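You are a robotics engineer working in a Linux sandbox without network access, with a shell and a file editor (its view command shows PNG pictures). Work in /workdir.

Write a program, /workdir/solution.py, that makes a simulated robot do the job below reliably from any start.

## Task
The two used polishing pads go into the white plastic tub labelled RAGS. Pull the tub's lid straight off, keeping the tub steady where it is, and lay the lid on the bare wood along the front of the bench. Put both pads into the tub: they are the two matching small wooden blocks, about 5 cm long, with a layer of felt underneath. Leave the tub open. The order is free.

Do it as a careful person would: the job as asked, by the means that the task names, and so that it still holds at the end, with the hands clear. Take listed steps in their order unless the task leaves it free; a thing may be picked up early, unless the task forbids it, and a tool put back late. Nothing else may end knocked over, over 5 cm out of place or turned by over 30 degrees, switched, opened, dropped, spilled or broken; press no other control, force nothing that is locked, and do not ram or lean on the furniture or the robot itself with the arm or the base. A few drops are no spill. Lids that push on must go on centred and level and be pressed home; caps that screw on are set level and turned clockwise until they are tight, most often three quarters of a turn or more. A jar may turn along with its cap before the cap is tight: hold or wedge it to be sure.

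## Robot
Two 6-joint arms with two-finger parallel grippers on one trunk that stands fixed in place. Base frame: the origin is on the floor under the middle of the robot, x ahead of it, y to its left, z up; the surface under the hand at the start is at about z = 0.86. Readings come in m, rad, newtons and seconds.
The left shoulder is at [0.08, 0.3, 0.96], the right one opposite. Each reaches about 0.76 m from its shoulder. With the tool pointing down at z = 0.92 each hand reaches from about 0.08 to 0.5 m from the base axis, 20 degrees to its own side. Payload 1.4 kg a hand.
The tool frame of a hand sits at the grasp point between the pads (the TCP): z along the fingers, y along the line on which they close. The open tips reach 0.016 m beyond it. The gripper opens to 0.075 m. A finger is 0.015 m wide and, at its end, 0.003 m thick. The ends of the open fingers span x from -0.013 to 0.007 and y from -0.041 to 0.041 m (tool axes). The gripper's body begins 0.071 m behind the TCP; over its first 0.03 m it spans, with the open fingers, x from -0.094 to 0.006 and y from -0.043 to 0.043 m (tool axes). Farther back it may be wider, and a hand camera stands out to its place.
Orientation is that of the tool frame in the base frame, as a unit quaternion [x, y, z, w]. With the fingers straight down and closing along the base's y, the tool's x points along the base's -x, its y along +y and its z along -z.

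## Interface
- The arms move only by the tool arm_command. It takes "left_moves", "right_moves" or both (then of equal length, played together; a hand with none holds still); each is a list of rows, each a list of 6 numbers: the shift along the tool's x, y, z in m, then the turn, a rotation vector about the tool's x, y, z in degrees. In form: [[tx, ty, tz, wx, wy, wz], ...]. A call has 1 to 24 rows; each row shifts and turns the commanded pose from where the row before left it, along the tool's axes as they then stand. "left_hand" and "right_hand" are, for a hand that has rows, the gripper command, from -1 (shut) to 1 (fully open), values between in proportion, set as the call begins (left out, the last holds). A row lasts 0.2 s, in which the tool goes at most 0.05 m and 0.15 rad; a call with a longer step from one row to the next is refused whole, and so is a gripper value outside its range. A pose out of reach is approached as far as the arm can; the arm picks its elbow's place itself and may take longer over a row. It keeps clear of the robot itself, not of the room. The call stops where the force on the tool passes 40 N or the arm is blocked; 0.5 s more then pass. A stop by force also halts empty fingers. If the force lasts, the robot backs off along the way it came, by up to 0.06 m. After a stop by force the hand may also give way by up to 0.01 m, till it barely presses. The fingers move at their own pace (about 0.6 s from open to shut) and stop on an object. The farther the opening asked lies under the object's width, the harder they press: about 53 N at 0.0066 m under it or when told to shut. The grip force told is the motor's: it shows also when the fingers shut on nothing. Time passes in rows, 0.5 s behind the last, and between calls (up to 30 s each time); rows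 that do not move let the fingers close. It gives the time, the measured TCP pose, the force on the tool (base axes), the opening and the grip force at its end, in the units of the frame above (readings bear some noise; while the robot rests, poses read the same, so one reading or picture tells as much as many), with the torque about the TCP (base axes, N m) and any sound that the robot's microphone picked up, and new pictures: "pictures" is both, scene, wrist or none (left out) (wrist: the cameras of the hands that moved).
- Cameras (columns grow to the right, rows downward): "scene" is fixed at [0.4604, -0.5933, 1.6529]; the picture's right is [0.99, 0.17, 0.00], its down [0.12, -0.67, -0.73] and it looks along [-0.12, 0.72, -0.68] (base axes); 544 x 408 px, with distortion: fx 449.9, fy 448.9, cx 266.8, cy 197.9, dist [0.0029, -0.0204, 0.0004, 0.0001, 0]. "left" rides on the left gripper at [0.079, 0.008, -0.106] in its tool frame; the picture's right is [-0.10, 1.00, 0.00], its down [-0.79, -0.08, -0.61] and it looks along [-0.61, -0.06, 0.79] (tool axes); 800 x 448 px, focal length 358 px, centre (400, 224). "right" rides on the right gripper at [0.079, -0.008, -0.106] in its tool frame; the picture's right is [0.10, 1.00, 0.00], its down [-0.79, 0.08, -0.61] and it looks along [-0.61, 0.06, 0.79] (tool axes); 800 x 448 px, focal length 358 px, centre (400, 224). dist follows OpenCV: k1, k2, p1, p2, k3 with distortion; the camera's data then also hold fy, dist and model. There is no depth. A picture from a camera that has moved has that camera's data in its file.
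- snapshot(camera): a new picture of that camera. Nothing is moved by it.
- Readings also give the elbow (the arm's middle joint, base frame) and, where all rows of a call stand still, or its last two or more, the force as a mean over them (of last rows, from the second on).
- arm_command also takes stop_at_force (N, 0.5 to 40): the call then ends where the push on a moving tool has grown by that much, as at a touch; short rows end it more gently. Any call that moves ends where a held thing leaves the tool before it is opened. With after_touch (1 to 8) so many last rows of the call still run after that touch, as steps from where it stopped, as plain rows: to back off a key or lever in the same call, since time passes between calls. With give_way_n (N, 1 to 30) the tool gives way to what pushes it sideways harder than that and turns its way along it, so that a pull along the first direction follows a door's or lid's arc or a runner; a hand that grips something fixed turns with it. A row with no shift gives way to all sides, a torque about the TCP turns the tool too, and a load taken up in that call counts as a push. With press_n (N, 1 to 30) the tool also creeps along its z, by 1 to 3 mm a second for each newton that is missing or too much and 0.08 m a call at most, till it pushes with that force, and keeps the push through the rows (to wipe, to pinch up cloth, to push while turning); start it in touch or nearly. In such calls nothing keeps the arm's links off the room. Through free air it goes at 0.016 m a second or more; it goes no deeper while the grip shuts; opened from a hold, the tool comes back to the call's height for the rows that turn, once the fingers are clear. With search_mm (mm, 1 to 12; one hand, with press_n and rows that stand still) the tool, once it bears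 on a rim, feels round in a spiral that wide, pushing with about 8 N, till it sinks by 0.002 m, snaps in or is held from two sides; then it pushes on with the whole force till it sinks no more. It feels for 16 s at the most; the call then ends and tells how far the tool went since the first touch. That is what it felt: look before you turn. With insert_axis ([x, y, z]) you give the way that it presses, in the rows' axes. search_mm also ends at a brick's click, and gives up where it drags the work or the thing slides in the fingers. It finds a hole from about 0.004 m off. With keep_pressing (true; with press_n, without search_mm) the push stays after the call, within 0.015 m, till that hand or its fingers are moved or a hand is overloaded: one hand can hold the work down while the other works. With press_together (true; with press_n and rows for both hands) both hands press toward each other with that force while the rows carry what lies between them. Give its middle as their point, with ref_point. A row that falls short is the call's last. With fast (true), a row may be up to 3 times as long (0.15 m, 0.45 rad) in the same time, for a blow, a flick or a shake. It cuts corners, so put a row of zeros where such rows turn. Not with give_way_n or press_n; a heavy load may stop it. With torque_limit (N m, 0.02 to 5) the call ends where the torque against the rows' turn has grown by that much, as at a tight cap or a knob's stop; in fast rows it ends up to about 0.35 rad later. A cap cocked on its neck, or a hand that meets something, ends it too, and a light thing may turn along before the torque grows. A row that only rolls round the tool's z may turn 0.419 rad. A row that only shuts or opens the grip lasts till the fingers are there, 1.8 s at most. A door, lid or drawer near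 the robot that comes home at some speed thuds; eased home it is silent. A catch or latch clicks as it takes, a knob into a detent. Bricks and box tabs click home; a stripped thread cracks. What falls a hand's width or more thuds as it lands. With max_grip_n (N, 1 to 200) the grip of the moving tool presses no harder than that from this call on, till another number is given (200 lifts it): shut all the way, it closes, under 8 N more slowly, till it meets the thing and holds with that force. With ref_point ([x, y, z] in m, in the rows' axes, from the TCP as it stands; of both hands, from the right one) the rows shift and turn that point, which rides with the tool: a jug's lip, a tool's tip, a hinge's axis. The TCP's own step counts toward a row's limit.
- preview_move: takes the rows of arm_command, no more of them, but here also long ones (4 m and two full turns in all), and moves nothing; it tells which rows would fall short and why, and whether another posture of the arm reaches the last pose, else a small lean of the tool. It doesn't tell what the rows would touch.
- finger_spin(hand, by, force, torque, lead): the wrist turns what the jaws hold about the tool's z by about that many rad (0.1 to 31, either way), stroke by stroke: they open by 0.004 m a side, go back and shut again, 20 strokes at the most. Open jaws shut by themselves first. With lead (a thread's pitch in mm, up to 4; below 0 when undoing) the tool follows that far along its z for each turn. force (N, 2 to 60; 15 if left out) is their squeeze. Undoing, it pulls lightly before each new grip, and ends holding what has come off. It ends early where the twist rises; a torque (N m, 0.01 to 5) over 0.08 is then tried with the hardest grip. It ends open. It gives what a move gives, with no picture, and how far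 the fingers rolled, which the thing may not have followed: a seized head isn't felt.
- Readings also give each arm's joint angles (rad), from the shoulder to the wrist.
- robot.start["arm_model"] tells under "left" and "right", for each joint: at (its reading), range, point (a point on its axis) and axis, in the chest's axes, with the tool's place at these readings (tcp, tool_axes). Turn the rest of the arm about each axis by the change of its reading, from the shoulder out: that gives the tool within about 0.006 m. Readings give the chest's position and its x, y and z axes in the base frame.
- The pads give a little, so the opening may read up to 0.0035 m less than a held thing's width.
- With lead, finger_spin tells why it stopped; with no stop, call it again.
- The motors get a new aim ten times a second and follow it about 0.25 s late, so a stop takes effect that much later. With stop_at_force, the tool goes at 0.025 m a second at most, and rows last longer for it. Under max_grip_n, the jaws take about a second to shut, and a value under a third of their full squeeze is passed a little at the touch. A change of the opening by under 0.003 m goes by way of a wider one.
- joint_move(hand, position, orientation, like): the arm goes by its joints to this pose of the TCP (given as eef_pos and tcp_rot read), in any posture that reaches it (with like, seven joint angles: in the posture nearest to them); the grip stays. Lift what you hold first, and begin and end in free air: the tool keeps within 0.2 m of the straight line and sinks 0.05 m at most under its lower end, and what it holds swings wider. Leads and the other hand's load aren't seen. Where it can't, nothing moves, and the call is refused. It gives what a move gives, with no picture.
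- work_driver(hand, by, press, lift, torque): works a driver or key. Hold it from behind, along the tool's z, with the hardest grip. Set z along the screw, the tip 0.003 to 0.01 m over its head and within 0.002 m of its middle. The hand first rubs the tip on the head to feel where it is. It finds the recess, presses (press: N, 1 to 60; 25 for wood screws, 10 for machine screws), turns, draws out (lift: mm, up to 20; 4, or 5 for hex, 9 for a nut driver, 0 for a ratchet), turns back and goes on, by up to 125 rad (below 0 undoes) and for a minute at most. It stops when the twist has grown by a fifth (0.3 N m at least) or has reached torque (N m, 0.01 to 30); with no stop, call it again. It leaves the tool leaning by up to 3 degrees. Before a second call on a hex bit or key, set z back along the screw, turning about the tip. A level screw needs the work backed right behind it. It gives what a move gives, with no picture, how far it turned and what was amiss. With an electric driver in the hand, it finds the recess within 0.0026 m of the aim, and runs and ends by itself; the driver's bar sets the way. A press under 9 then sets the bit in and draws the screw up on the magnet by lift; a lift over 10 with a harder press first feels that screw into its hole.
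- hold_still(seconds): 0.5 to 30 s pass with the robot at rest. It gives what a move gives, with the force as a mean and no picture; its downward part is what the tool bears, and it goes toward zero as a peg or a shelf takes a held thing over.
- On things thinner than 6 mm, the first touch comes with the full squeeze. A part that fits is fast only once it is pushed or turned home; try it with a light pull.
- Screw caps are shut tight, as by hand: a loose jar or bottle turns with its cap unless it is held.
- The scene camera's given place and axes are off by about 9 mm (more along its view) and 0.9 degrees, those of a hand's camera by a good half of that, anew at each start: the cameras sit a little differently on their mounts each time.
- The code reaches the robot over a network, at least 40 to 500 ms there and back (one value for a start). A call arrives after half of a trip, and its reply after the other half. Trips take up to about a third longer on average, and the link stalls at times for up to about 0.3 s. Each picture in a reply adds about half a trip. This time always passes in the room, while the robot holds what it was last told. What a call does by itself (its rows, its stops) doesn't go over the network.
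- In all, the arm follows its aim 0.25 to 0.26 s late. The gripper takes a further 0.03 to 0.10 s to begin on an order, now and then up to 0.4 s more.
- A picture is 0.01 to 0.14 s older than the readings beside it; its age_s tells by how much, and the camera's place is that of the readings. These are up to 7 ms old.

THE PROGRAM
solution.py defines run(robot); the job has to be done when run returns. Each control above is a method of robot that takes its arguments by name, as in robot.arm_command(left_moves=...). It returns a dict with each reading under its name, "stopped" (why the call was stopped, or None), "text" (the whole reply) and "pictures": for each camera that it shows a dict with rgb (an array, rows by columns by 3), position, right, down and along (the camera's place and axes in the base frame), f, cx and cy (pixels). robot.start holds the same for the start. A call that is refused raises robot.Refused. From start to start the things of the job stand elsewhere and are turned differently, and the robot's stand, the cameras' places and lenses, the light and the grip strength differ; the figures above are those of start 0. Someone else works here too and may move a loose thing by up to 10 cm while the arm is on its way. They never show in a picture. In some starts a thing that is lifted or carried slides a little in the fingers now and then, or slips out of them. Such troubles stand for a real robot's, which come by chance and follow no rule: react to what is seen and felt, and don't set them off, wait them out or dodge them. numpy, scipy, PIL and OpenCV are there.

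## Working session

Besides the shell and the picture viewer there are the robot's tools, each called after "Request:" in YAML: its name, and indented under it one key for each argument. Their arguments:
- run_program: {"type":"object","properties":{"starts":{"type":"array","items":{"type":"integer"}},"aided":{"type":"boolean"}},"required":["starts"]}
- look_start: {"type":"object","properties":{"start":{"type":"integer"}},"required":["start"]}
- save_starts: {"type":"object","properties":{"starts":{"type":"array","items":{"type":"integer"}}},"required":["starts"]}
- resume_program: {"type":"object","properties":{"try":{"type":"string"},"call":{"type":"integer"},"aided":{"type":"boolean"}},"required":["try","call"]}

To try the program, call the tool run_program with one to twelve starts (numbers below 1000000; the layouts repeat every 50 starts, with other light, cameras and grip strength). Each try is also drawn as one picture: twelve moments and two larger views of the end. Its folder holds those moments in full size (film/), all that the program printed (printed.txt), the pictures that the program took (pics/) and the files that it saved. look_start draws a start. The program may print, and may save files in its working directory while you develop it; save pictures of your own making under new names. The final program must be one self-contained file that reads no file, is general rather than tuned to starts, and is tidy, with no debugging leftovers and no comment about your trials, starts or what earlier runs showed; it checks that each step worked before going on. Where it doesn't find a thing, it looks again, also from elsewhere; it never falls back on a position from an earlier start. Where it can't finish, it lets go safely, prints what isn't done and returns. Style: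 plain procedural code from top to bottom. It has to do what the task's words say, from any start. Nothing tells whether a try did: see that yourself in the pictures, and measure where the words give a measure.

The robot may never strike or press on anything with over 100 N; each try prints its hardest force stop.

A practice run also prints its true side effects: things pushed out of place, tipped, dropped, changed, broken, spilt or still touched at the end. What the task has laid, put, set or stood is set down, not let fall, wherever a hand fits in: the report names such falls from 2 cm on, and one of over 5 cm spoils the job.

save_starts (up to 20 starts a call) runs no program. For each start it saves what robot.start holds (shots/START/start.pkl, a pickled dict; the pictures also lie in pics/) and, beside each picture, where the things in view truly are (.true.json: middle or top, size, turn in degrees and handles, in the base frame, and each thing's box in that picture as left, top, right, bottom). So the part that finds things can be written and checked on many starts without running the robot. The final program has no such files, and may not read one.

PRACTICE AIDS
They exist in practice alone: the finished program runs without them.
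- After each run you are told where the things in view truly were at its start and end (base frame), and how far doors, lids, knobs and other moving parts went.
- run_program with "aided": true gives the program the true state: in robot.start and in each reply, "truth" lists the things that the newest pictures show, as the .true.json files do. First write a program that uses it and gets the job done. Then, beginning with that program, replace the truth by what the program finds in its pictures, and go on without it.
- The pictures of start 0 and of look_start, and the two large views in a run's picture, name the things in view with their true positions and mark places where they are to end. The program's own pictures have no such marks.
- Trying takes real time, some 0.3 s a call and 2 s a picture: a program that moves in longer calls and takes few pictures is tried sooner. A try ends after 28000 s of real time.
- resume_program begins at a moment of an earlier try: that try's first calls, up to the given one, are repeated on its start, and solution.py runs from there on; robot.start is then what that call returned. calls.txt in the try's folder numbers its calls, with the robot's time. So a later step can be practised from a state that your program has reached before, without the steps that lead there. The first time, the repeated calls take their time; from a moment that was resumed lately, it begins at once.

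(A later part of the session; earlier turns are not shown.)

View /workdir/m1.png

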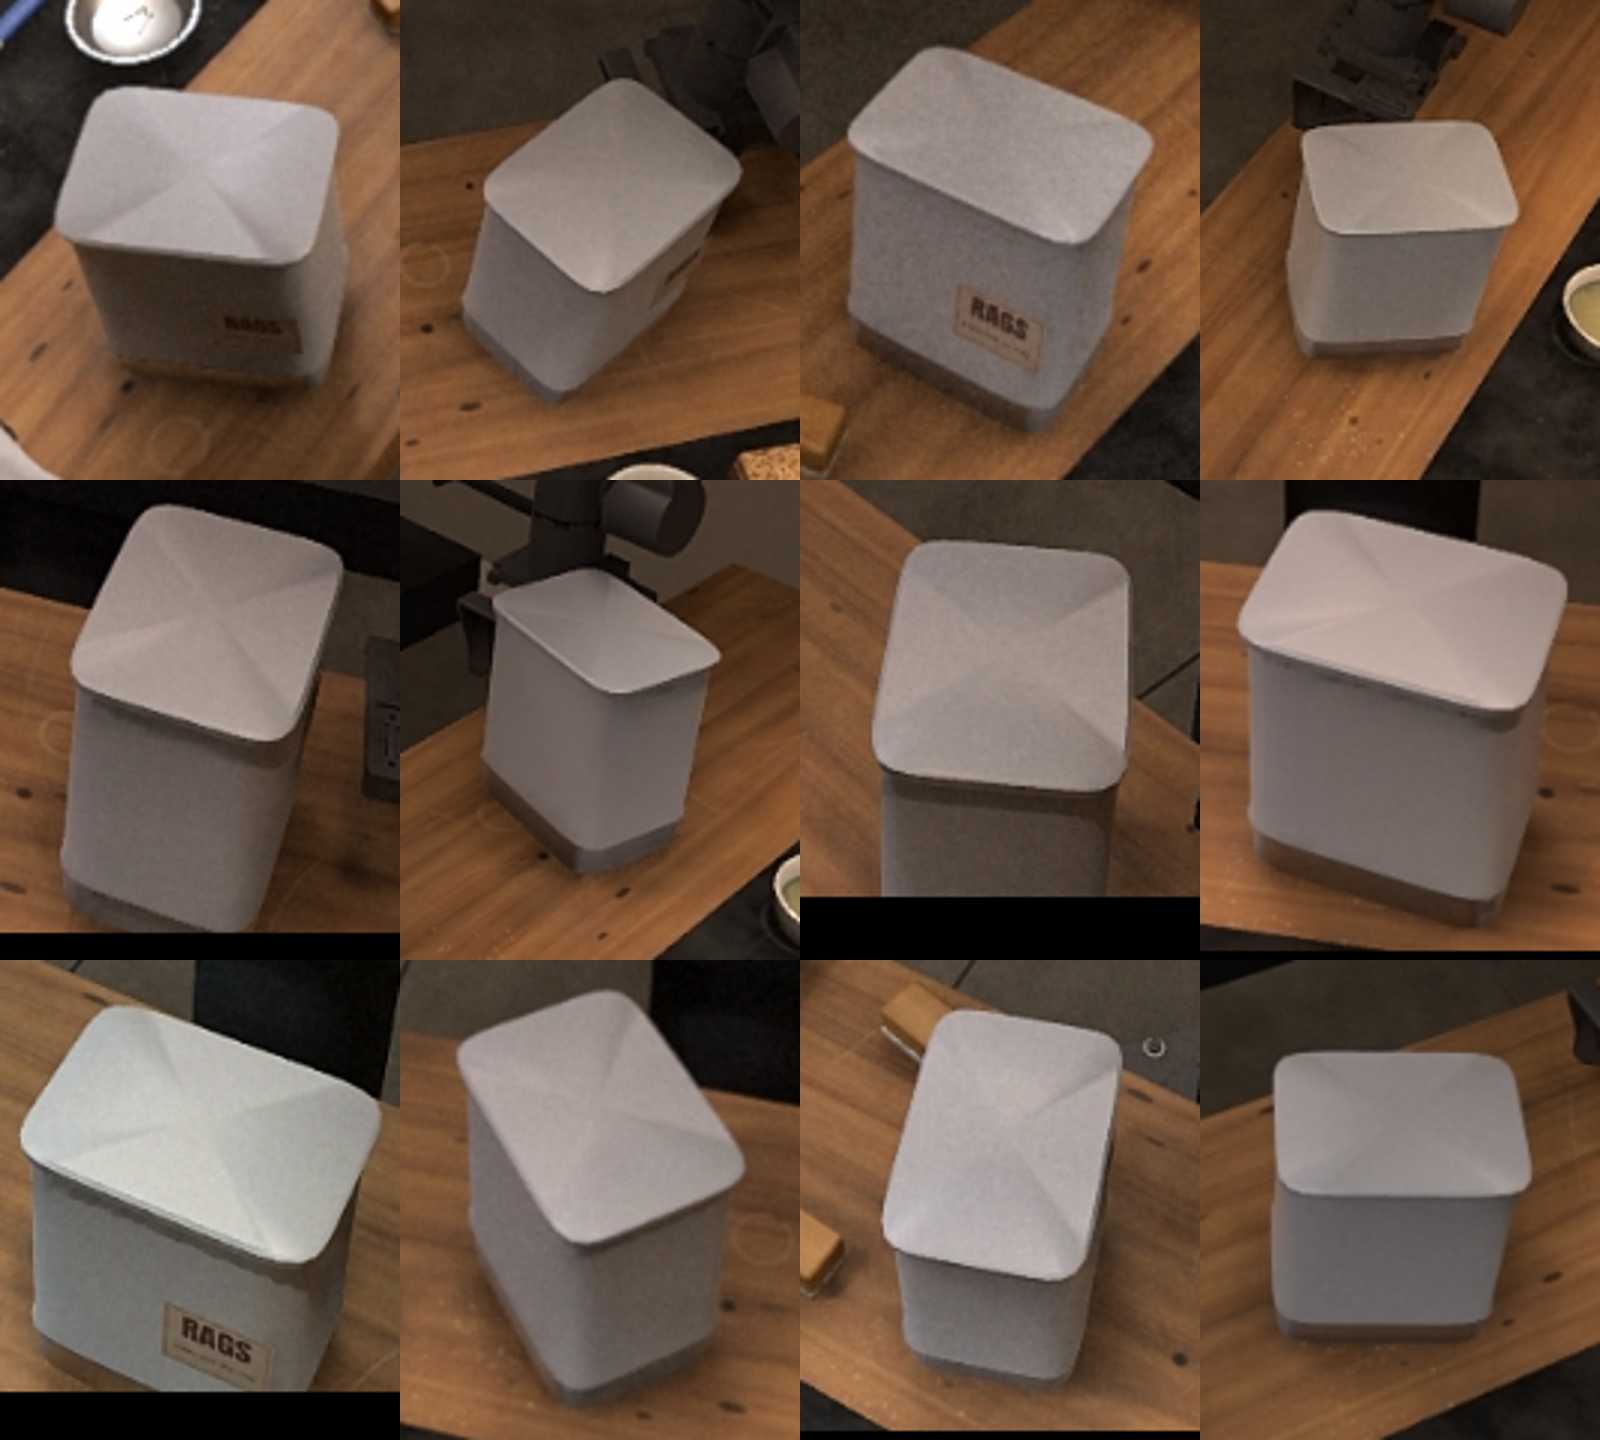

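```bash
mkdir -p /workdir/dev; cd /workdir/dev; cat > lib.py <<'E'
import numpy as np, cv2, pickle, time
from scipy.spatial.transform import Rotation as Rot
np.set_printoptions(precision=4, suppress=True, linewidth=160)
UP=np.array([0,0,1.])
def unit(v):
    v=np.asarray(v,float); return v/np.linalg.norm(v)
def rv(v): return cv2.Rodrigues(np.asarray(v,float))[0]
def logR(R): return Rot.from_matrix(R).as_rotvec()
def frame(z,y):
    z=unit(z); y=unit(np.asarray(y,float)-z*np.dot(y,z)); return np.column_stack([np.cross(y,z),y,z])
def hdir(a): return np.array([np.cos(a),np.sin(a),0.])
class Arm:
    def __init__(s,start,h):
        m=start['arm_model'][h]; k=[0,1,3,4,5,6]
        s.at=np.array(m['at'])[k]; s.rng=np.array(m['range'])[k]
        c=np.array(start['chest position'])
        s.pt=np.array(m['point'])[k]+c; s.ax=np.array([unit(m['axis'][i]) for i in k])
        s.p0=np.array(m['tcp'])+c; s.R0=Rot.from_matrix(np.array(m['tool_axes']).T).as_matrix()
    def fk(s,q):
        R=np.eye(3);t=np.zeros(3);P=[];A=[]
        for i in range(6):
            P.append(R@s.pt[i]+t);A.append(R@s.ax[i])
            r=rv(s.ax[i]*(q[i]-s.at[i]))
            t=t+R@(s.pt[i]-r@s.pt[i]);R=R@r
        return R@s.p0+t,R@s.R0,np.array(P),np.array(A)
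    def ik(s,p,R,q0=None):
        q=(s.at if q0 is None else np.array(q0)).copy()
        for it in range(80):
            pp,RR,P,A=s.fk(q)
            e=np.r_[p-pp,0.2*logR(R@RR.T)]
            if np.linalg.norm(e)<1e-4: break
            J=np.vstack([np.cross(A,pp-P).T,0.2*A.T])
            d=J.T@np.linalg.solve(J@J.T+1e-4*np.eye(6),e)
            d*=min(1,0.4/np.abs(d).max())
            q=np.clip(q+d,s.rng[:,0],s.rng[:,1])
        return q,np.linalg.norm(e),min((q-s.rng[:,0]).min(),(s.rng[:,1]-q).min())
def q7(q): return [float(v) for v in np.insert(q,2,0.)]
def meas(r,h): return np.array(r[h+'_eef_pos']),Rot.from_quat(r[h+'_tcp_rot']).as_matrix()
E
cat > t1.py <<'E'
from lib import *
d=pickle.load(open('../shots/0/start.pkl','rb'))
for h in ['left','right']:
    A=Arm(d,h)
    print(A.fk(A.at)[:2], meas(d,h))
    for c in [(0.524,0.17),(0.546,-0.06),(0.45,0),(0.53,0.27),(0.61,0.06)]:
      for sy in (1,-1):
        o=''
        for a in range(-180,180,15):
            z=hdir(np.radians(a)); p=np.array([*c,1.014])-z*0.07
            best=min((A.ik(p,frame(z,sy*UP),q0) for q0 in ([0,0.5,2,-1,1.57,1.5],[0,0.5,2,-1,1.57,-1.5],A.at)),key=lambda t:t[1])
            if best[1]<1e-3: o+=f'{a}({best[2]:.2f}) '
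        print(h,c,sy,o)
E
python3 t1.py
```

```text
(array([0.3969, 0.2992, 0.8867]), array([[-0.9999,  0.0104, -0.0003],
       [ 0.0104,  0.9999,  0.0029],
       [ 0.0004,  0.0029, -1.    ]])) (array([0.3968, 0.2992, 0.8867]), array([[-1.    ,  0.01  ,  0.    ],
       [ 0.01  ,  0.9999,  0.004 ],
       [ 0.    ,  0.004 , -1.    ]]))
left (0.524, 0.17) 1 -60(0.32) -45(0.32) -30(0.29) -15(0.32) 0(0.34) 15(0.41) 30(0.22) 
left (0.524, 0.17) -1 -60(0.24) -45(0.40) -30(0.34) -15(0.32) 0(0.30) 15(0.33) 30(0.29) 
left (0.546, -0.06) 1 -90(0.24) -75(0.49) -60(0.47) -45(0.45) -30(0.48) -15(0.49) 0(0.49) 15(0.23) 
left (0.546, -0.06) -1 -90(0.19) -75(0.48) -60(0.49) -45(0.49) -30(0.45) -15(0.46) 0(0.49) 15(0.28) 
left (0.45, 0) 1 -90(0.15) -75(0.35) -60(0.32) -45(0.32) -30(0.33) -15(0.38) 0(0.38) 15(0.11) 
left (0.45, 0) -1 -90(0.11) -75(0.39) -60(0.38) -45(0.33) -30(0.32) -15(0.32) 0(0.36) 15(0.14) 
left (0.53, 0.27) 1 -60(0.04) -45(0.35) -30(0.32) -15(0.25) 0(0.30) 15(0.34) 30(0.41) 45(0.15) 
left (0.53, 0.27) -1 -60(0.02) -45(0.28) -30(0.37) -15(0.32) 0(0.26) 15(0.27) 30(0.33) 45(0.20) 
left (0.61, 0.06) 1 -75(0.28) -60(0.49) -45(0.45) -30(0.44) -15(0.48) 0(0.49) 15(0.47) 30(0.19) 
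left (0.61, 0.06) -1 -75(0.23) -60(0.49) -45(0.49) -30(0.47) -15(0.44) 0(0.46) 15(0.49) 30(0.23) 
(array([ 0.3946, -0.2997,  0.8857]), array([[-0.9999, -0.009 , -0.0095],
       [-0.0089,  0.9999, -0.0064],
       [ 0.0096, -0.0063, -0.9999]])) (array([ 0.3947, -0.2996,  0.8858]), array([[-0.9999, -0.008 , -0.008 ],
       [-0.008 ,  1.    , -0.006 ],
       [ 0.008 , -0.006 , -1.    ]]))
right (0.524, 0.17) 1 -15(0.13) 0(0.46) 15(0.49) 30(0.49) 45(0.49) 60(0.49) 75(0.49) 90(0.40) 
right (0.524, 0.17) -1 0(0.38) 15(0.49) 30(0.49) 45(0.49) 60(0.49) 75(0.49) 90(0.47) 105(0.15) 
right (0.546, -0.06) 1 -30(0.12) -15(0.44) 0(0.38) 15(0.36) 30(0.37) 45(0.43) 60(0.49) 75(0.23) 
right (0.546, -0.06) -1 -30(0.09) -15(0.37) 0(0.47) 15(0.40) 30(0.36) 45(0.36) 60(0.40) 75(0.29) 
right (0.45, 0) 1 -15(0.14) 0(0.35) 15(0.32) 30(0.32) 45(0.33) 60(0.38) 75(0.39) 90(0.11) 
right (0.45, 0) -1 -15(0.11) 0(0.39) 15(0.38) 30(0.33) 45(0.32) 60(0.32) 75(0.35) 90(0.15) 
right (0.53, 0.27) 1 0(0.38) 15(0.49) 30(0.49) 45(0.49) 60(0.49) 75(0.49) 
right (0.53, 0.27) -1 15(0.49) 30(0.49) 45(0.49) 60(0.49) 75(0.49) 90(0.49) 105(0.30) 
right (0.61, 0.06) 1 -30(0.08) -15(0.39) 0(0.49) 15(0.49) 30(0.49) 45(0.49) 60(0.49) 75(0.45) 90(0.09) 
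right (0.61, 0.06) -1 -15(0.33) 0(0.49) 15(0.49) 30(0.49) 45(0.49) 60(0.49) 75(0.49) 90(0.20) 
```

```bash
cd /workdir/dev; cat > mv.py <<'E'
from PIL import Image
class Bot:
    def __init__(s,robot):
        s.r=robot; s.last=robot.start; s.n=0
        s.cmd={h:meas(robot.start,h) for h in ('left','right')}
    def show(s,r,tag=''):
        s.last=r
        o=f"[{tag}] t={r['t']} stop={r['stopped']}"
        for h in ('left','right'):
            if h+'_eef_pos' not in r: continue
            p,R=meas(r,h)
            o+=f"\n   {h} p={p} dp={(p-s.cmd[h][0])*1000} dR={np.degrees(logR(R@s.cmd[h][1].T)).round(1)} F={r[h+'_wrist_force']} T={r[h+'_torque']} w={r[h+'_gripper_width']} g={r[h+'_grip_force']}"
        print(o)
        return r
    def jm(s,h,p,R,like=None):
        kw={} if like is None else dict(like=q7(like))
        r=s.r.joint_move(hand=h,position=[float(v) for v in p],orientation=[float(v) for v in Rot.from_matrix(R).as_quat()],**kw)
        s.cmd[h]=(np.array(p,float),R)
        return s.show(r,'jm '+h)
    def go(s,step=0.04,turn=0.13,n=1,hold=0,tag='go',**kw):
        T={h:kw.pop(h) for h in ('left','right') if h in kw}
        T={h:(np.array(t[0],float) if t[0] is not None else s.cmd[h][0],t[1] if t[1] is not None else s.cmd[h][1]) for h,t in T.items()}
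        for h,(p,R) in T.items():
            n=max(n,int(np.ceil(np.linalg.norm(p-s.cmd[h][0])/step)),int(np.ceil(np.linalg.norm(logR(s.cmd[h][1].T@R))/turn)))
        rows={}
        for h,(p,R) in T.items():
            p0,R0=s.cmd[h]; w=logR(R0.T@R)/n; d=(p-p0)/n
            rows[h]=[[float(v) for v in np.r_[(R0@rv(w*i)).T@d,np.degrees(w)]] for i in range(n)]+[[0.]*6]*hold
            s.cmd[h]=(p,R)
        N=n+hold
        for i in range(0,N,24):
            k=dict(kw)
            if i+24<N: k.pop('pictures',None)
            r=s.r.arm_command(**{h+'_moves':v[i:i+24] for h,v in rows.items()},**k)
            if r['stopped']: break
        return s.show(r,tag)
    def snap(s,c,name):
        r=s.r.snapshot(camera=c); P=r['pictures'][c]
        Image.fromarray(P['rgb']).save(name+'.png')
        pickle.dump(dict(pic=P,last={k:v for k,v in s.last.items() if k!='pictures'},truth=r.get('truth')),open(name+'.pkl','wb'))
        return P
def truth(r,name):
    t=r['truth']
    if isinstance(t,dict): t=t.get('things',t)
    for x in t:
        if x['name']==name: return x
E
cat > e1.py <<'E'
import os
def run(robot):
    print(os.getcwd(), os.path.exists('/workdir/dev/lib.py'), [a for a in dir(robot)])
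    print(robot.start['truth'][:2] if isinstance(robot.start['truth'],list) else robot.start['truth'].keys())
    B=Bot(robot)
    L=Arm(robot.start,'left')
    c=np.array([0.524,0.17,1.014])
    r=B.go(left=(B.cmd['left'][0]+[-0.04,0,0.2],None),right=(B.cmd['right'][0]+[0,0,0.2],None))
    print(r['text']); print(r.keys())
    r=B.go(left=(None,None),right=(None,None),n=2)
    B.snap('left','a0');B.snap('right','a1')
    z=hdir(np.radians(2))
    R=frame(z,UP)
    p=c-z*(0.05+0.08)
    print(L.ik(p+[0,0,0.05],R))
    r=B.jm('left',p+[0,0,0.05],R)
    print(r['text'])
    B.snap('left','b0')
    B.go(left=(p,R),hold=2); B.snap('left','b1')
    B.go(left=(p+z*0.04,R),hold=2); B.snap('left','b2');B.snap('scene','b2s')
    B.go(left=(p+z*0.04-UP*0.03,R),hold=2); B.snap('left','b3')
    B.go(left=(p+z*0.04+[0,-0.06,0],R),hold=2); B.snap('left','b4')
    B.go(left=(p+z*0.04+[0,0.04,-0.01],R),hold=2,left_hand=-0.5); B.snap('left','b5');B.snap('scene','b5s')
    B.go(left=(p+[0,0.04,-0.07],R),hold=2,left_hand=-1); B.snap('left','b6')
E
cat > mk.sh <<'E'
#!/bin/bash
cd /workdir/dev; cat lib.py mv.py "$@" > ../solution.py
E
chmod +x mk.sh; ./mk.sh e1.py
```

```text
(no output)
```

Request:
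run_program:
  starts: [0]
  aided: true

```text
start 0: the program ran to its end; ended at 17 s after 20 calls; force stops 0; side effects: none; picture: runs/003_start0/film.png
truly, at the start (base frame, m): white tub middle [0.524, 0.17, 0.935], turned -88.0 degrees; felt oil pad middle [0.523, -0.16, 0.874], turned 135.0 degrees; felt wax pad middle [0.426, -0.061, 0.874], turned 110.0 degrees; white tub lid middle [0.524, 0.17, 1.014], turned -88.0 degrees; oil dish middle [0.695, 0.23, 0.874], turned -90.0 degrees; sanding block middle [0.715, 0.32, 0.878], turned -2.0 degrees; guitar bridge middle [0.695, -0.165, 0.869], turned -10.0 degrees; green buffing compound bar middle [0.753, -0.218, 0.871], turned -84.0 degrees; bone nut blank middle [0.735, 0.145, 0.866], turned -82.0 degrees; steel screw dish middle [0.695, -0.065, 0.872], turned -90.0 degrees; practice fingerboard middle [0.745, 0.515, 0.875], turned -90.0 degrees; D tuning key middle [0.799, 0.215, 0.905], turned to -0.0 degrees (shut 0.0, open 360.0); A tuning key middle [0.799, 0.18, 0.914], turned to -0.0 degrees (shut 0.0, open 360.0); fret hammer middle [0.775, 0.425, 0.87], turned 0.0 degrees; low E tuning key middle [0.799, 0.145, 0.922], turned to -0.0 degrees (shut 0.0, open 360.0); old toothbrush middle [0.765, -0.07, 0.871], turned -88.0 degrees
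truly, at the end (base frame, m): white tub middle [0.532, 0.146, 0.935], turned -87.0 degrees; bench front strip top [0.505, -0.6, 0.86], turned -90.0 degrees; felt oil pad middle [0.523, -0.16, 0.874], turned 135.0 degrees; felt wax pad middle [0.426, -0.061, 0.874], turned 110.0 degrees; white tub lid middle [0.532, 0.146, 1.014], turned -87.0 degrees; oil dish middle [0.695, 0.23, 0.874], turned -90.0 degrees; sanding block middle [0.715, 0.32, 0.878], turned -2.0 degrees; bone nut blank middle [0.735, 0.145, 0.866], turned -82.0 degrees; guitar bridge middle [0.695, -0.165, 0.869], turned -10.0 degrees; green buffing compound bar middle [0.753, -0.218, 0.871], turned -84.0 degrees; A tuning key middle [0.799, 0.18, 0.914], turned to -0.0 degrees (shut 0.0, open 360.0); D tuning key middle [0.799, 0.215, 0.905], turned to -0.0 degrees (shut 0.0, open 360.0); low E tuning key middle [0.799, 0.145, 0.922], turned to -0.0 degrees (shut 0.0, open 360.0); steel screw dish middle [0.695, -0.065, 0.872], turned -90.0 degrees
truly, parts that move: D tuning key turns from 0 (shut) to 360 (open) degrees: -0 at the start, -0 to -0 on the way, -0 at the end; A tuning key turns from 0 (shut) to 360 (open) degrees: -0 at the start, -0 to -0 on the way, -0 at the end; low E tuning key turns from 0 (shut) to 360 (open) degrees: -0 at the start, -0 to -0 on the way, -0 at the end; pickup selector switch turns from -22 (shut) to 22 (open) degrees: -0 at the start, -0 to -0 on the way, -0 at the end
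left_eef_pos: [0.3966, 0.1639, 1.0629]
left_tcp_rot: [0.494, 0.507, 0.507, 0.491]
left_wrist_force: [4.2, -2.7, -2.0]
left_torque: [-0.06, 0.02, -0.04]
left_gripper_width: 0.0749
left_grip_force: 0.0
left_joint angles: [0.824, -0.147, 0.0, 2.632, -0.908, 2.424, -1.569]
left_elbow: [0.047, 0.314, 1.2211]
right_eef_pos: [0.3931, -0.3001, 1.0055]
right_tcp_rot: [-0.004, 1.0, -0.003, -0.006]
right_wrist_force: [-0.8, 0.3, -2.1]
right_torque: [-0.04, -0.02, -0.02]
right_gripper_width: 0.0749
right_grip_force: 0.0
right_joint angles: [0.003, 0.44, 0.0, 1.187, 1.529, 1.578, -0.003]
right_elbow: [0.1921, -0.2992, 1.1989]
chest position: [0.0001, 0.0001, 0.9599]
chest axes: [[1.0, 0.0, 0.0], [0.0, 1.0, 0.0], [0.0, 0.0, 1.0]]
[go] t=6.9 stop=None
   left p=[0.3942 0.1651 1.0168] dp=[ 0.1208 -0.3631  2.8   ] dR=[-0.4 -0.3 -0.2] F=[0.2, 0.3, 2.6] T=[-0.02, 0.03, -0.04] w=0.0749 g=0.0
   right p=[ 0.3932 -0.3002  1.0056] dp=[ -1.5  -0.6 -80.2] dR=[-0.   0.2 -0. ] F=[-1.6, 0.7, -1.0] T=[0.0, -0.01, -0.02] w=0.0749 g=0.2
[go] t=8.8 stop=None
   left p=[0.4312 0.1656 1.0159] dp=[-2.8548 -1.259   1.9   ] dR=[-0.4 -0.5  0.1] F=[-2.8, 1.6, 0.6] T=[-0.04, -0.01, 0.04] w=0.0749 g=0.1
   right p=[ 0.3932 -0.3003  1.0057] dp=[ -1.5  -0.7 -80.1] dR=[-0.   0.2 -0. ] F=[-1.4, 0.5, -2.0] T=[-0.05, -0.04, -0.04] w=0.0749 g=0.1
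[go] t=10.8 stop=None
   left p=[0.4339 0.1645 0.9867] dp=[-0.1548 -2.359   2.7   ] dR=[-0.1 -0.3  0.1] F=[0.4, -0.9, 2.7] T=[0.06, 0.03, 0.02] w=0.0749 g=0.1
   right p=[ 0.3933 -0.3     1.0057] dp=[ -1.4  -0.4 -80.1] dR=[-0.   0.1 -0. ] F=[-0.7, -0.4, -0.9] T=[0.01, 0.0, -0.02] w=0.0749 g=0.0
[go] t=12.6 stop=None
   left p=[0.4351 0.1069 1.0102] dp=[ 1.0452  0.041  -3.8   ] dR=[ 0.2  0.3 -0.1] F=[0.5, 1.1, -3.1] T=[-0.08, -0.02, -0.02] w=0.0749 g=0.1
   right p=[ 0.3933 -0.3     1.0058] dp=[ -1.4  -0.4 -80. ] dR=[-0.   0.1 -0. ] F=[0.2, -0.8, -0.9] T=[-0.03, -0.04, 0.02] w=0.0749 g=0.0
[go] t=14.7 stop=None
   left p=[0.4362 0.2055 1.0017] dp=[ 2.1452 -1.359  -2.3   ] dR=[0.8 0.6 0.1] F=[2.7, -2.3, -2.7] T=[0.08, 0.01, 0.04] w=0.0186 g=0.1
   right p=[ 0.3934 -0.2999  1.0058] dp=[ -1.3  -0.3 -80. ] dR=[-0.   0.1 -0. ] F=[0.3, -0.3, -0.3] T=[-0.01, 0.0, 0.0] w=0.0749 g=0.0
[go] t=16.5 stop=None
   left p=[0.412  0.2051 0.9715] dp=[17.9208 -0.3631 27.5   ] dR=[ 0.  -0.1 -0.1] F=[0.1, 0.3, 3.3] T=[0.06, 0.06, 0.01] w=0.0 g=40.8
   right p=[ 0.3934 -0.3     1.0059] dp=[ -1.3  -0.4 -79.9] dR=[-0.   0.1 -0. ] F=[0.3, 0.6, -1.8] T=[0.0, -0.03, 0.02] w=0.0749 g=0.1
```

```bash
cd /workdir/runs/003_start0; ls . film pics; head -c 5000 printed.txt; cat calls.txt | cut -c1-200; cd /workdir/dev; cat > mont.py <<'E'
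import sys
from PIL import Image, ImageDraw
out,cols,w=sys.argv[1],int(sys.argv[2]),int(sys.argv[3])
ims=[Image.open(f).convert('RGB') for f in sys.argv[4:]]
ims=[i.resize((w,int(i.height*w/i.width)),Image.LANCZOS) for i in ims]
h=max(i.height for i in ims)
W=Image.new('RGB',(w*cols,h*((len(ims)+cols-1)//cols)))
for k,i in enumerate(ims):
    ImageDraw.Draw(i).text((3,3),'/'.join(sys.argv[4+k].split('/')[-2:]),fill=(255,255,0))
    W.paste(i,(w*(k%cols),h*(k//cols)))
W.save(out)
E
cd /workdir/runs/003_start0; python3 /workdir/dev/mont.py /workdir/m.png 2 800 a0.png a1.png b0.png b1.png b2.png b3.png b4.png b5.png
```

```text
.:
a0.pkl
a0.png
a1.pkl
a1.png
b0.pkl
b0.png
b1.pkl
b1.png
b2.pkl
b2.png
b2s.pkl
b2s.png
b3.pkl
b3.png
b4.pkl
b4.png
b5.pkl
b5.png
b5s.pkl
b5s.png
b6.pkl
b6.png
calls.txt
film
film.png
pics
printed.txt
solution.py

film:
00_0s.png
01_0s.png
02_5s.png
03_5s.png
04_9s.png
05_9s.png
06_15s.png
07_15s.png
08_15s.png
09_15s.png
10_17s.png
11_17s.png

pics:
000_left.json
000_left.png
000_right.json
000_right.png
000_scene.json
000_scene.png
003_left.json
003_left.png
004_right.json
004_right.png
007_left.json
007_left.png
009_left.json
009_left.png
011_left.json
011_left.png
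012_scene.json
012_scene.png
014_left.json
014_left.png
016_left.json
016_left.png
019_left.json
019_left.png
020_scene.json
020_scene.png
022_left.json
022_left.png
/workdir/runs/003_start0 True ['Refused', '__class__', '__delattr__', '__dict__', '__dir__', '__doc__', '__eq__', '__firstlineno__', '__format__', '__ge__', '__getattr__', '__getattribute__', '__getstate__', '__gt__', '__hash__', '__init__', '__init_subclass__', '__le__', '__lt__', '__module__', '__ne__', '__new__', '__reduce__', '__reduce_ex__', '__repr__', '__setattr__', '__sizeof__', '__static_attributes__', '__str__', '__subclasshook__', '__weakref__', '_answer', '_n', 'start']
[{'name': 'white tub', 'centre': [0.524, 0.17, 0.935], 'size': [0.128, 0.094, 0.15], 'yaw': -88.0, 'tilt': 0, 'foot_top_z': [0.86, 1.01]}, {'name': 'felt oil pad', 'centre': [0.523, -0.16, 0.874], 'size': [0.052, 0.032, 0.028], 'yaw': 135.0, 'tilt': 0, 'foot_top_z': [0.86, 0.888]}]
[go] t=1.4 stop=None
   left p=[0.3706 0.2992 1.0145] dp=[ 13.8   0.  -72.2] dR=[0. 1. 0.] F=[0.8, 0.1, -1.9] T=[0.0, -0.03, -0.02] w=0.0749 g=0.2
   right p=[ 0.393  -0.3002  1.0055] dp=[ -1.7  -0.6 -80.3] dR=[-0.   0.3 -0. ] F=[-0.8, 0.8, -3.2] T=[-0.02, -0.02, -0.03] w=0.0749 g=0.0
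t: 1.4
left_eef_pos: [0.3706, 0.2992, 1.0145]
left_tcp_rot: [0.005, 1.0, 0.002, -0.009]
left_wrist_force: [0.8, 0.1, -1.9]
left_torque: [0.0, -0.03, -0.02]
left_gripper_width: 0.0749
left_grip_force: 0.2
left_joint angles: [0.005, 0.351, 0.0, 1.276, 1.531, 1.574, -0.005]
left_elbow: [0.1711, 0.2989, 1.208]
right_eef_pos: [0.393, -0.3002, 1.0055]
right_tcp_rot: [-0.004, 1.0, -0.003, -0.007]
right_wrist_force: [-0.8, 0.8, -3.2]
right_torque: [-0.02, -0.02, -0.03]
right_gripper_width: 0.0749
right_grip_force: 0.0
right_joint angles: [0.003, 0.44, 0.0, 1.187, 1.529, 1.576, -0.003]
right_elbow: [0.1921, -0.2992, 1.1989]
right hand out of reach, approached as far as the arm can: row 4 (row 4: joint 4 at its end (1 is at the shoulder); short by 0.011 m and 0.0 rad)
left joints allow a turn about the tool's z of: [2.094, -2.094]
right joints allow a turn about the tool's z of: [2.094, -2.094]
chest position: [0.0001, 0.0001, 0.9599]
chest axes: [[1.0, 0.0, 0.0], [0.0, 1.0, 0.0], [0.0, 0.0, 1.0]]
dict_keys(['stopped', 'text', 't', 'left_eef_pos', 'left_tcp_rot', 'left_wrist_force', 'left_torque', 'left_gripper_width', 'left_grip_force', 'left_joint angles', 'left_elbow', 'right_eef_pos', 'right_tcp_rot', 'right_wrist_force', 'right_torque', 'right_gripper_width', 'right_grip_force', 'right_joint angles', 'right_elbow', 'right hand out of reach, approached as far as the arm can', "left joints allow a turn about the tool's z of", "right joints allow a turn about the tool's z of", 'chest position', 'chest axes', 'truth', 'pictures'])
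[go] t=2.5 stop=None
   left p=[0.3707 0.2992 1.0145] dp=[ 13.9   0.  -72.2] dR=[0. 1. 0.] F=[1.1, 0.1, -1.1] T=[-0.02, 0.0, -0.01] w=0.0749 g=0.2
   right p=[ 0.3931 -0.3001  1.0054] dp=[ -1.6  -0.5 -80.4] dR=[-0.   0.2 -0. ] F=[-1.0, -0.4, -1.7] T=[-0.03, -0.08, 0.01] w=0.0749 g=0.1
(array([ 0.8279, -0.1581,  2.6386, -0.9097,  2.4336, -1.5709]), np.float64(1.022527829691818e-06), np.float64(0.41569012557342244))
[jm left] t=5.0 stop=None
   left p=[0.3966 0.1639 1.0629] dp=[ 2.5208 -1.5631 -1.1   ] dR=[ 0.2  0.2 -0.3] F=[4.2, -2.7, -2.0] T=[-0.06, 0.02, -0.04] w=0.0749 g=0.0
   right p=[ 0.3931 -0.3001  1.0055] dp=[ -1.6  -0.5 -80.3] dR=[-0.   0.2 -0. ] F=[-0.8, 0.3, -2.1] T=[-0.04, -0.02, -0.02] w=0.0749 g=0.0
t: 5.0
left_eef_pos: [0.3966, 0.1639, 1.0629]
left_tcp_rot: [0.494, 0.507, 0.507, 0.491]
left_wrist_force: [4.2, -2.7, -2.0]
left_torque: [-0.06, 0.02, -0.04]
left_gripper_width: 0.0749
left_grip_force: 0.0
left_joint angles: [0.824, -0.147, 0.0, 2.632, -0.908, 2.424, -1.569]
left_elbow: [0.047, 0.314, 1.2211]
right_eef_pos: [0.3931, -0.3001, 1.0055]
right_tcp_rot: [-0.004, 1.0, -0.003, -0.006]
right_wrist_force: [-0.8, 0.3, -2.1]
right_torque: [-0.04, -0.02, -0.02]
right_gripper_width: 0.0749
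right_grip_force: 0.0
right_joint angles: [0.003, 0.44, 0.0, 1.187, 1.529, 1.578, -0.003]
right_elbow: [0.1921, -0.2992, 1.1989]
chest position: [0.0001, 0.0001, 0.9599]
chest axes: [[1.0, 0.0, 0.0], [0.0, 1.0, 0.0], [0.0, 0.0, 1.0]]
[go] t=6.9 stop=None
   left p=[0.3942 0.1651 1.0168] dp=[ 0.1208 -0.3631  2.8   ] dR=[-0.4 -0.3 -0.2] F=[0.2, 0.3, 2.6] T=[-0.02, 0.03, -0.04] w=0.0749 g=0.0
   right p=[ 0.3932 -0.3002  1.0056] dp=[ -1.5  -0.6 -80.2] dR=[-0.   0.2 -0. ] F=[-1.6, 0.7, -1.0] T=[0.0, -0.01, -0.02] w=0.0749 g=0.2
[go] t=8.8 stop=None
   left p=[0.4312 0.1656 1.0159] dp=[-2.8548 -1.259   1.9   ] dR=[-0.4 -0.5  0.1] F=[-2.8, 1.6, 0.6] T=[-0.04, -0.01, 0.04] w=0.0749 g=0.1
   right p=[ 0.3932 -0.3003  1.0057] dp=[ -1.5  -0.7 -80.1] dR=[-0.   0.2 -0. ] F=[-1.4, 0.5, -2.0] T=[-0.05, -0.04, -0.04] w=0.0749 g=0.1
[go] t=10.8 stop=None
   left p=[0.4339 0.1645 0.9867] dp=[-0.1548 -2.359   2.7   ] dR=[-0.1 -0.3  0.1] F=[0.4, -0.9, 2.7] T=[0.06, 0.03, 0.02] w=0.0749 g=0.1
   right p=[ 0.3933 -0.3     1.0057] dp=[ -1.4  -0.4 -80.1] dR=[-0.   0.1 -0. ] F=[-0.7, -0.4, -0.9] T=[0.01, 0.0, -0.02] w=0.0749 g=0.0
[go] t=12.6 stop=None
   left p=[0.4351 0.1069 1.1 1.4 s arm_command
2 2.5 s arm_command
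3 2.6 s snapshot
4 3.0 s snapshot
5 5.0 s joint_move
6 5.2 s snapshot
7 6.9 s arm_command
8 7.0 s snapshot
9 8.8 s arm_command
10 8.9 s snapshot
11 9.3 s snapshot
12 10.8 s arm_command
13 10.9 s snapshot
14 12.6 s arm_command
15 12.8 s snapshot
16 14.7 s arm_command
17 14.8 s snapshot
18 15.2 s snapshot
19 16.5 s arm_command
20 16.7 s snapshot
```

View /workdir/m.png

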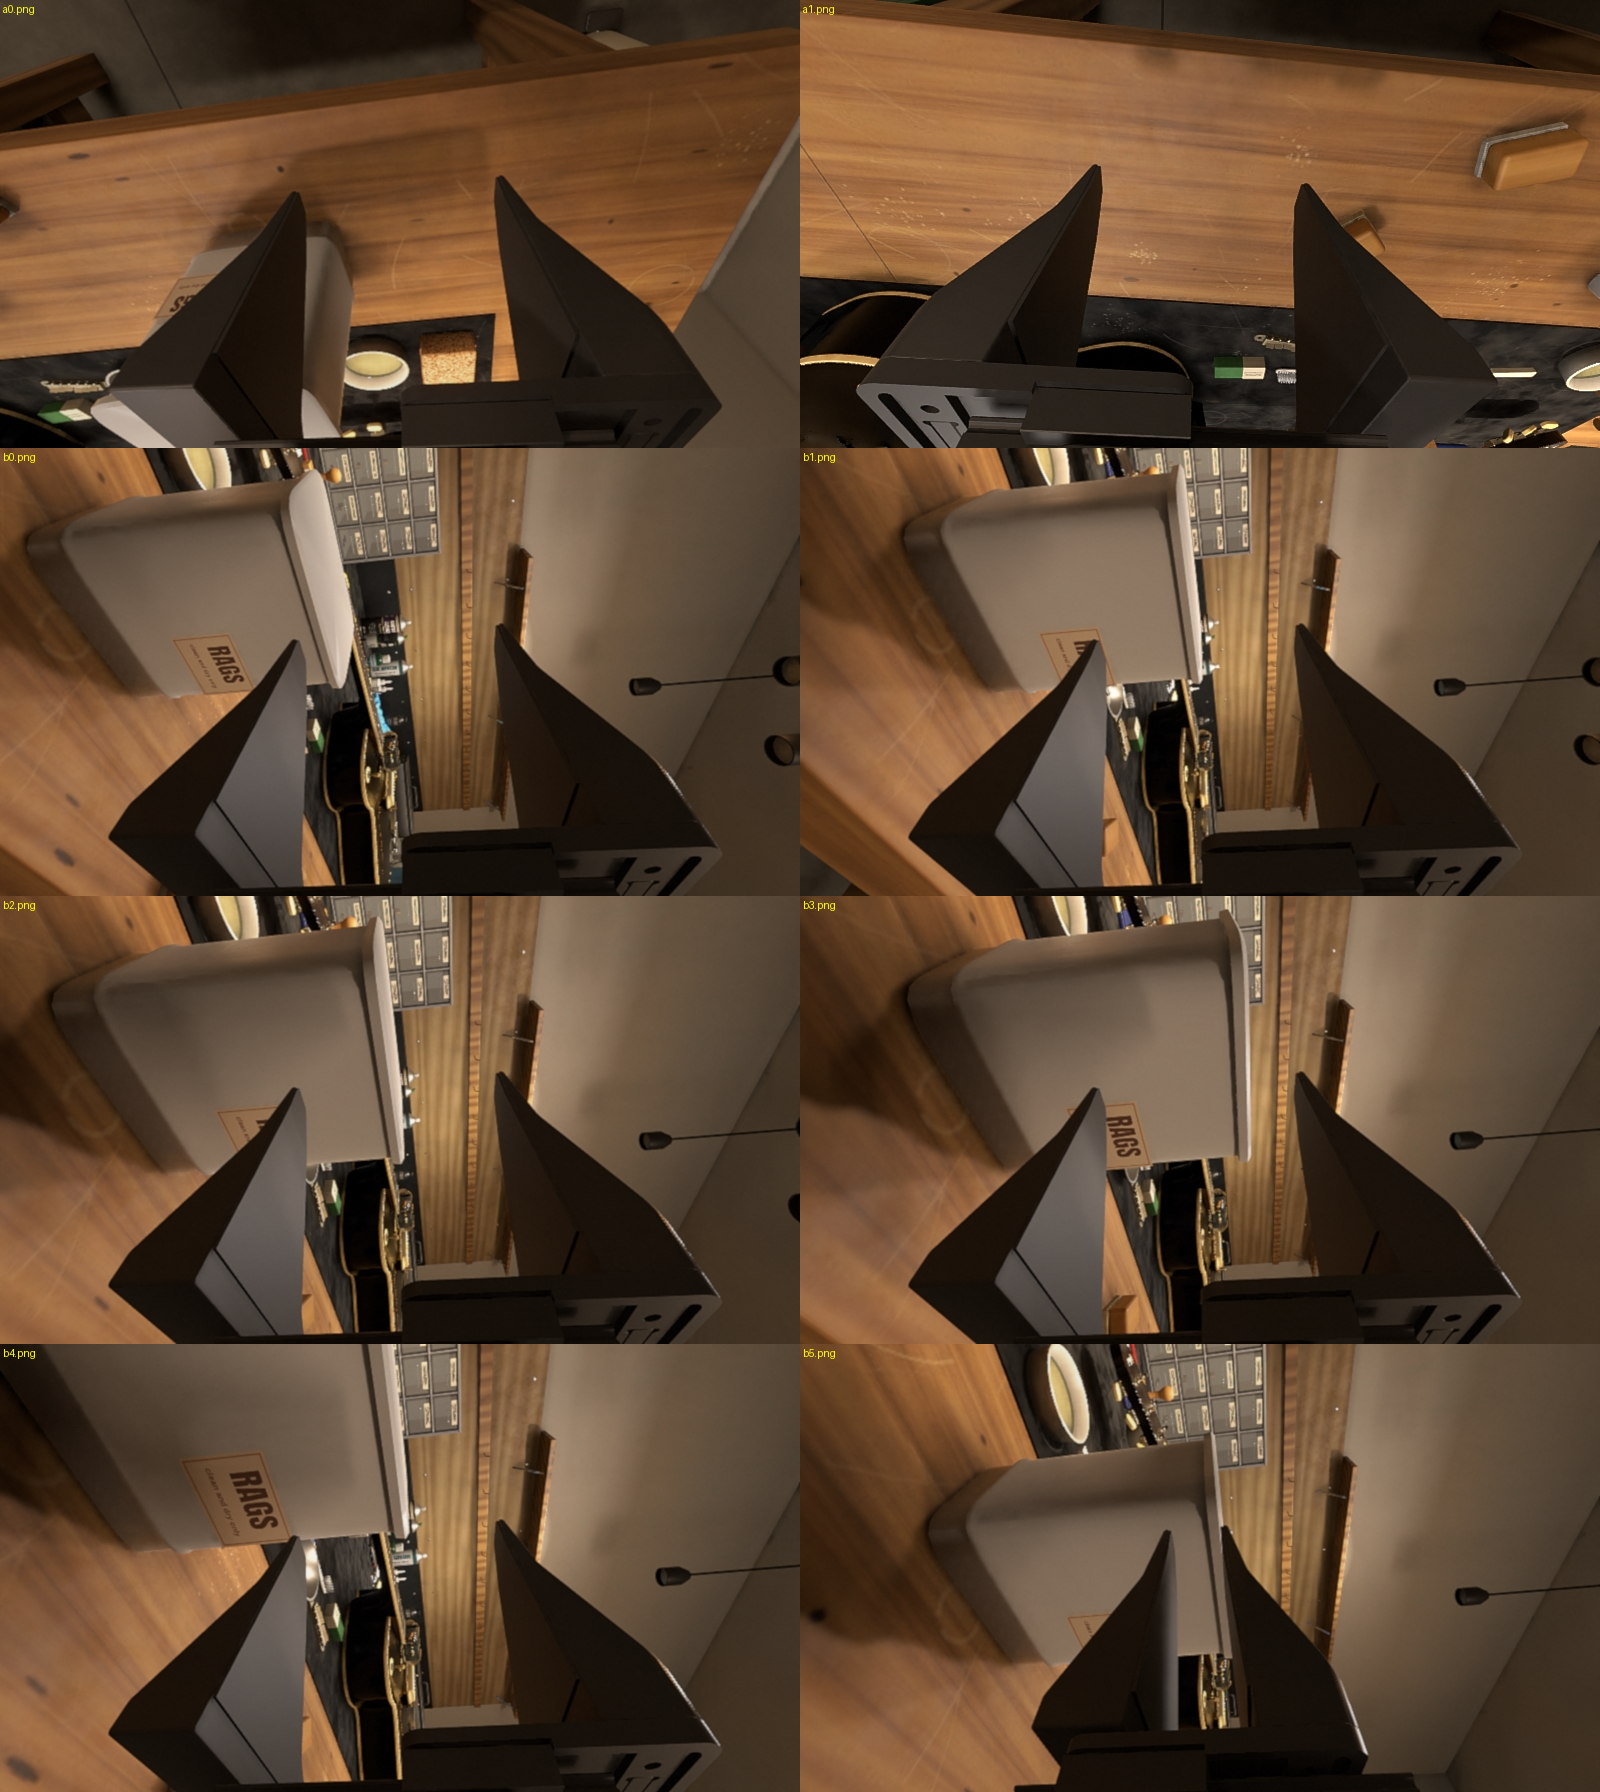

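View /workdir/runs/003_start0/film.png

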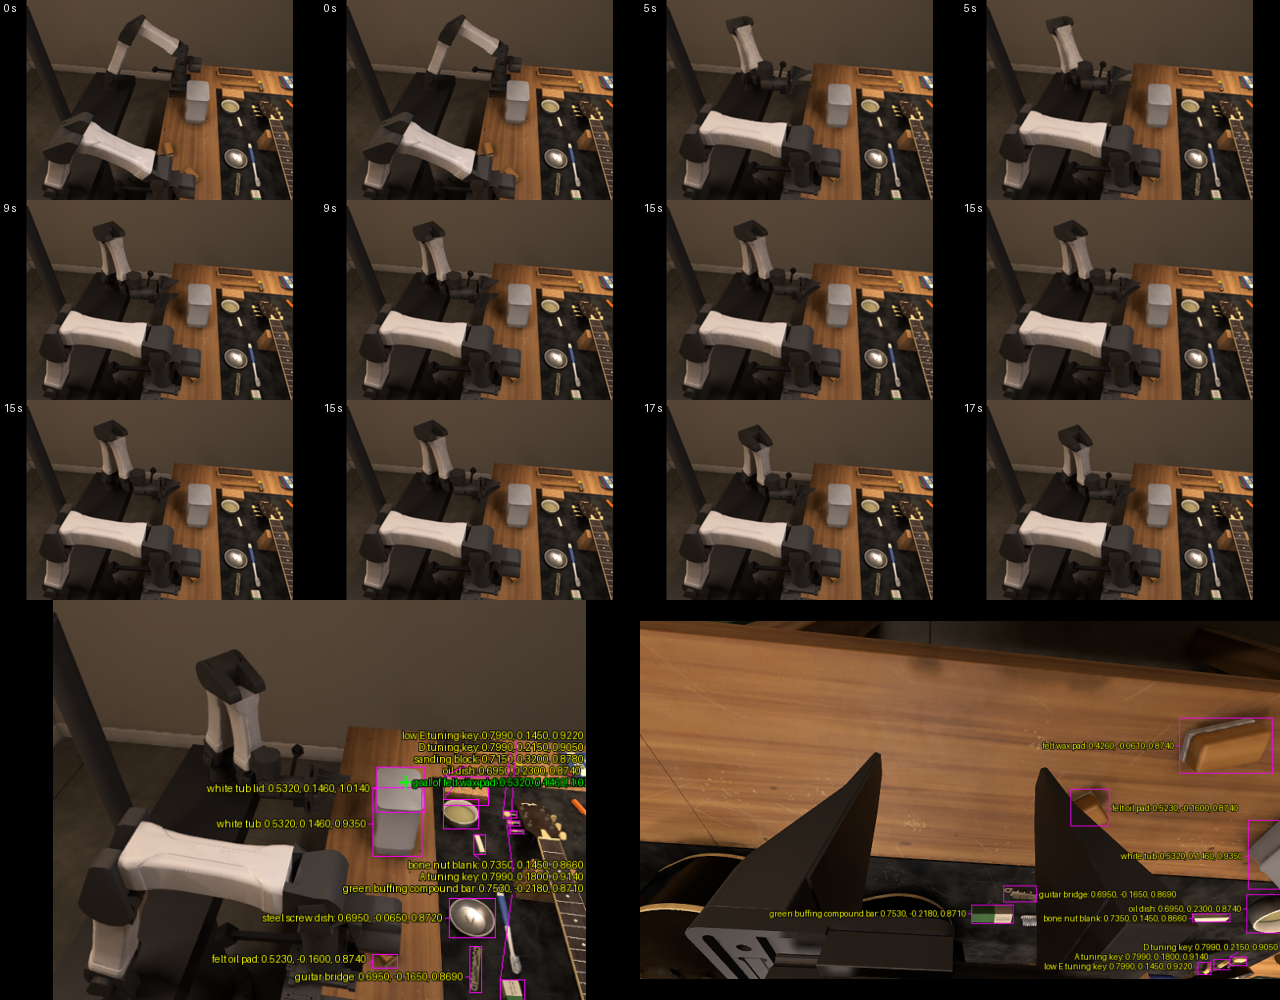

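```bash
cd /workdir/runs/003_start0; python3 -c "
import pickle
for n in ['a0','a1','b0','b1','b2','b3','b6']:
    d=pickle.load(open(n+'.pkl','rb'))
    print(n,[ (t['centre'],t['yaw']) for t in d['truth'] if 'tub' in t['name']])
print(d['truth'])
from PIL import Image
W=Image.new('RGB',(1500,1200))
W.paste(Image.open('b3.png').crop((370,0,495,100)).resize((750,600),Image.BICUBIC),(0,0))
W.paste(Image.open('b2.png').crop((310,10,435,110)).resize((750,600),Image.BICUBIC),(750,0))
W.paste(Image.open('b4.png').crop((330,120,455,220)).resize((750,600),Image.BICUBIC),(0,600))
W.paste(Image.open('b5.png').crop((340,70,465,170)).resize((750,600),Image.BICUBIC),(750,600))
W.save('/workdir/m.png')
"
```

```text
a0 [([0.524, 0.17, 0.935], -88.0), ([0.524, 0.17, 1.014], -88.0)]
a1 [([0.524, 0.17, 0.935], -88.0), ([0.524, 0.17, 1.014], -88.0)]
b0 [([0.532, 0.146, 0.935], -87.0), ([0.532, 0.146, 1.014], -87.0)]
b1 [([0.532, 0.146, 0.935], -87.0), ([0.532, 0.146, 1.014], -87.0)]
b2 [([0.532, 0.146, 0.935], -87.0), ([0.532, 0.146, 1.014], -87.0)]
b3 [([0.532, 0.146, 0.935], -87.0), ([0.532, 0.146, 1.014], -87.0)]
b6 [([0.532, 0.146, 0.935], -87.0), ([0.532, 0.146, 1.014], -87.0)]
[{'name': 'white tub', 'centre': [0.532, 0.146, 0.935], 'size': [0.128, 0.094, 0.15], 'yaw': -87.0, 'tilt': 0, 'foot_top_z': [0.86, 1.01]}, {'name': 'bench front strip', 'top': [0.505, -0.6, 0.86], 'size': [2.3, 0.24], 'yaw': -90.0}, {'name': 'felt oil pad', 'centre': [0.523, -0.16, 0.874], 'size': [0.052, 0.032, 0.028], 'yaw': 135.0, 'tilt': 0, 'foot_top_z': [0.86, 0.888]}, {'name': 'felt wax pad', 'centre': [0.426, -0.061, 0.874], 'size': [0.052, 0.032, 0.028], 'yaw': 110.0, 'tilt': 0, 'foot_top_z': [0.86, 0.888]}, {'name': 'white tub lid', 'centre': [0.532, 0.146, 1.014], 'size': [0.136, 0.1, 0.007], 'yaw':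 -87.0, 'tilt': 0, 'foot_top_z': [1.01, 1.017]}, {'name': 'oil dish', 'centre': [0.695, 0.23, 0.874], 'size': [0.086, 0.086, 0.022], 'yaw': -90.0, 'tilt': 0, 'foot_top_z': [0.863, 0.885]}, {'name': 'sanding block', 'centre': [0.715, 0.32, 0.878], 'size': [0.11, 0.062, 0.03], 'yaw': -2.0, 'tilt': 0, 'foot_top_z': [0.863, 0.893]}, {'name': 'bone nut blank', 'centre': [0.735, 0.145, 0.866], 'size': [0.054, 0.011, 0.007], 'yaw': -82.0, 'tilt': 0, 'foot_top_z': [0.863, 0.87]}, {'name': 'guitar bridge', 'centre': [0.695, -0.165, 0.869], 'size': [0.013, 0.09, 0.013], 'yaw': -10.0, 'tilt': 0, 'foot_top_z': [0.863, 0.876]}, {'name': 'green buffing compound bar', 'centre': [0.753, -0.218, 0.871], 'size': [0.064, 0.029, 0.016], 'yaw': -84.0, 'tilt': 0, 'foot_top_z': [0.863, 0.879]}, {'name': 'A tuning key', 'centre': [0.799, 0.18, 0.914], 'handles': [[0.797, 0.18, 0.914]], 'moves': 'turns', 'axis': [-1.0, 0.0, 0.0], 'pivot': [0.817, 0.18, 0.914], 'now': -0.0, 'shut_open': [0.0, 360.0]}, {'name': 'D tuning key', 'centre': [0.799, 0.215, 0.905], 'handles': [[0.797, 0.215, 0.905]], 'moves': 'turns', 'axis': [-1.0, 0.0, 0.0], 'pivot': [0.817, 0.215, 0.906], 'now': -0.0, 'shut_open': [0.0, 360.0]}, {'name': 'low E tuning key', 'centre': [0.799, 0.145, 0.922], 'handles': [[0.797, 0.145, 0.922]], 'moves': 'turns', 'axis': [-1.0, 0.0, 0.0], 'pivot': [0.817, 0.145, 0.922], 'now': -0.0, 'shut_open': [0.0, 360.0]}, {'name': 'steel screw dish', 'centre': [0.695, -0.065, 0.872], 'size': [0.088, 0.088, 0.018], 'yaw': -90.0, 'tilt': 0, 'foot_top_z': [0.863, 0.881]}]
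```

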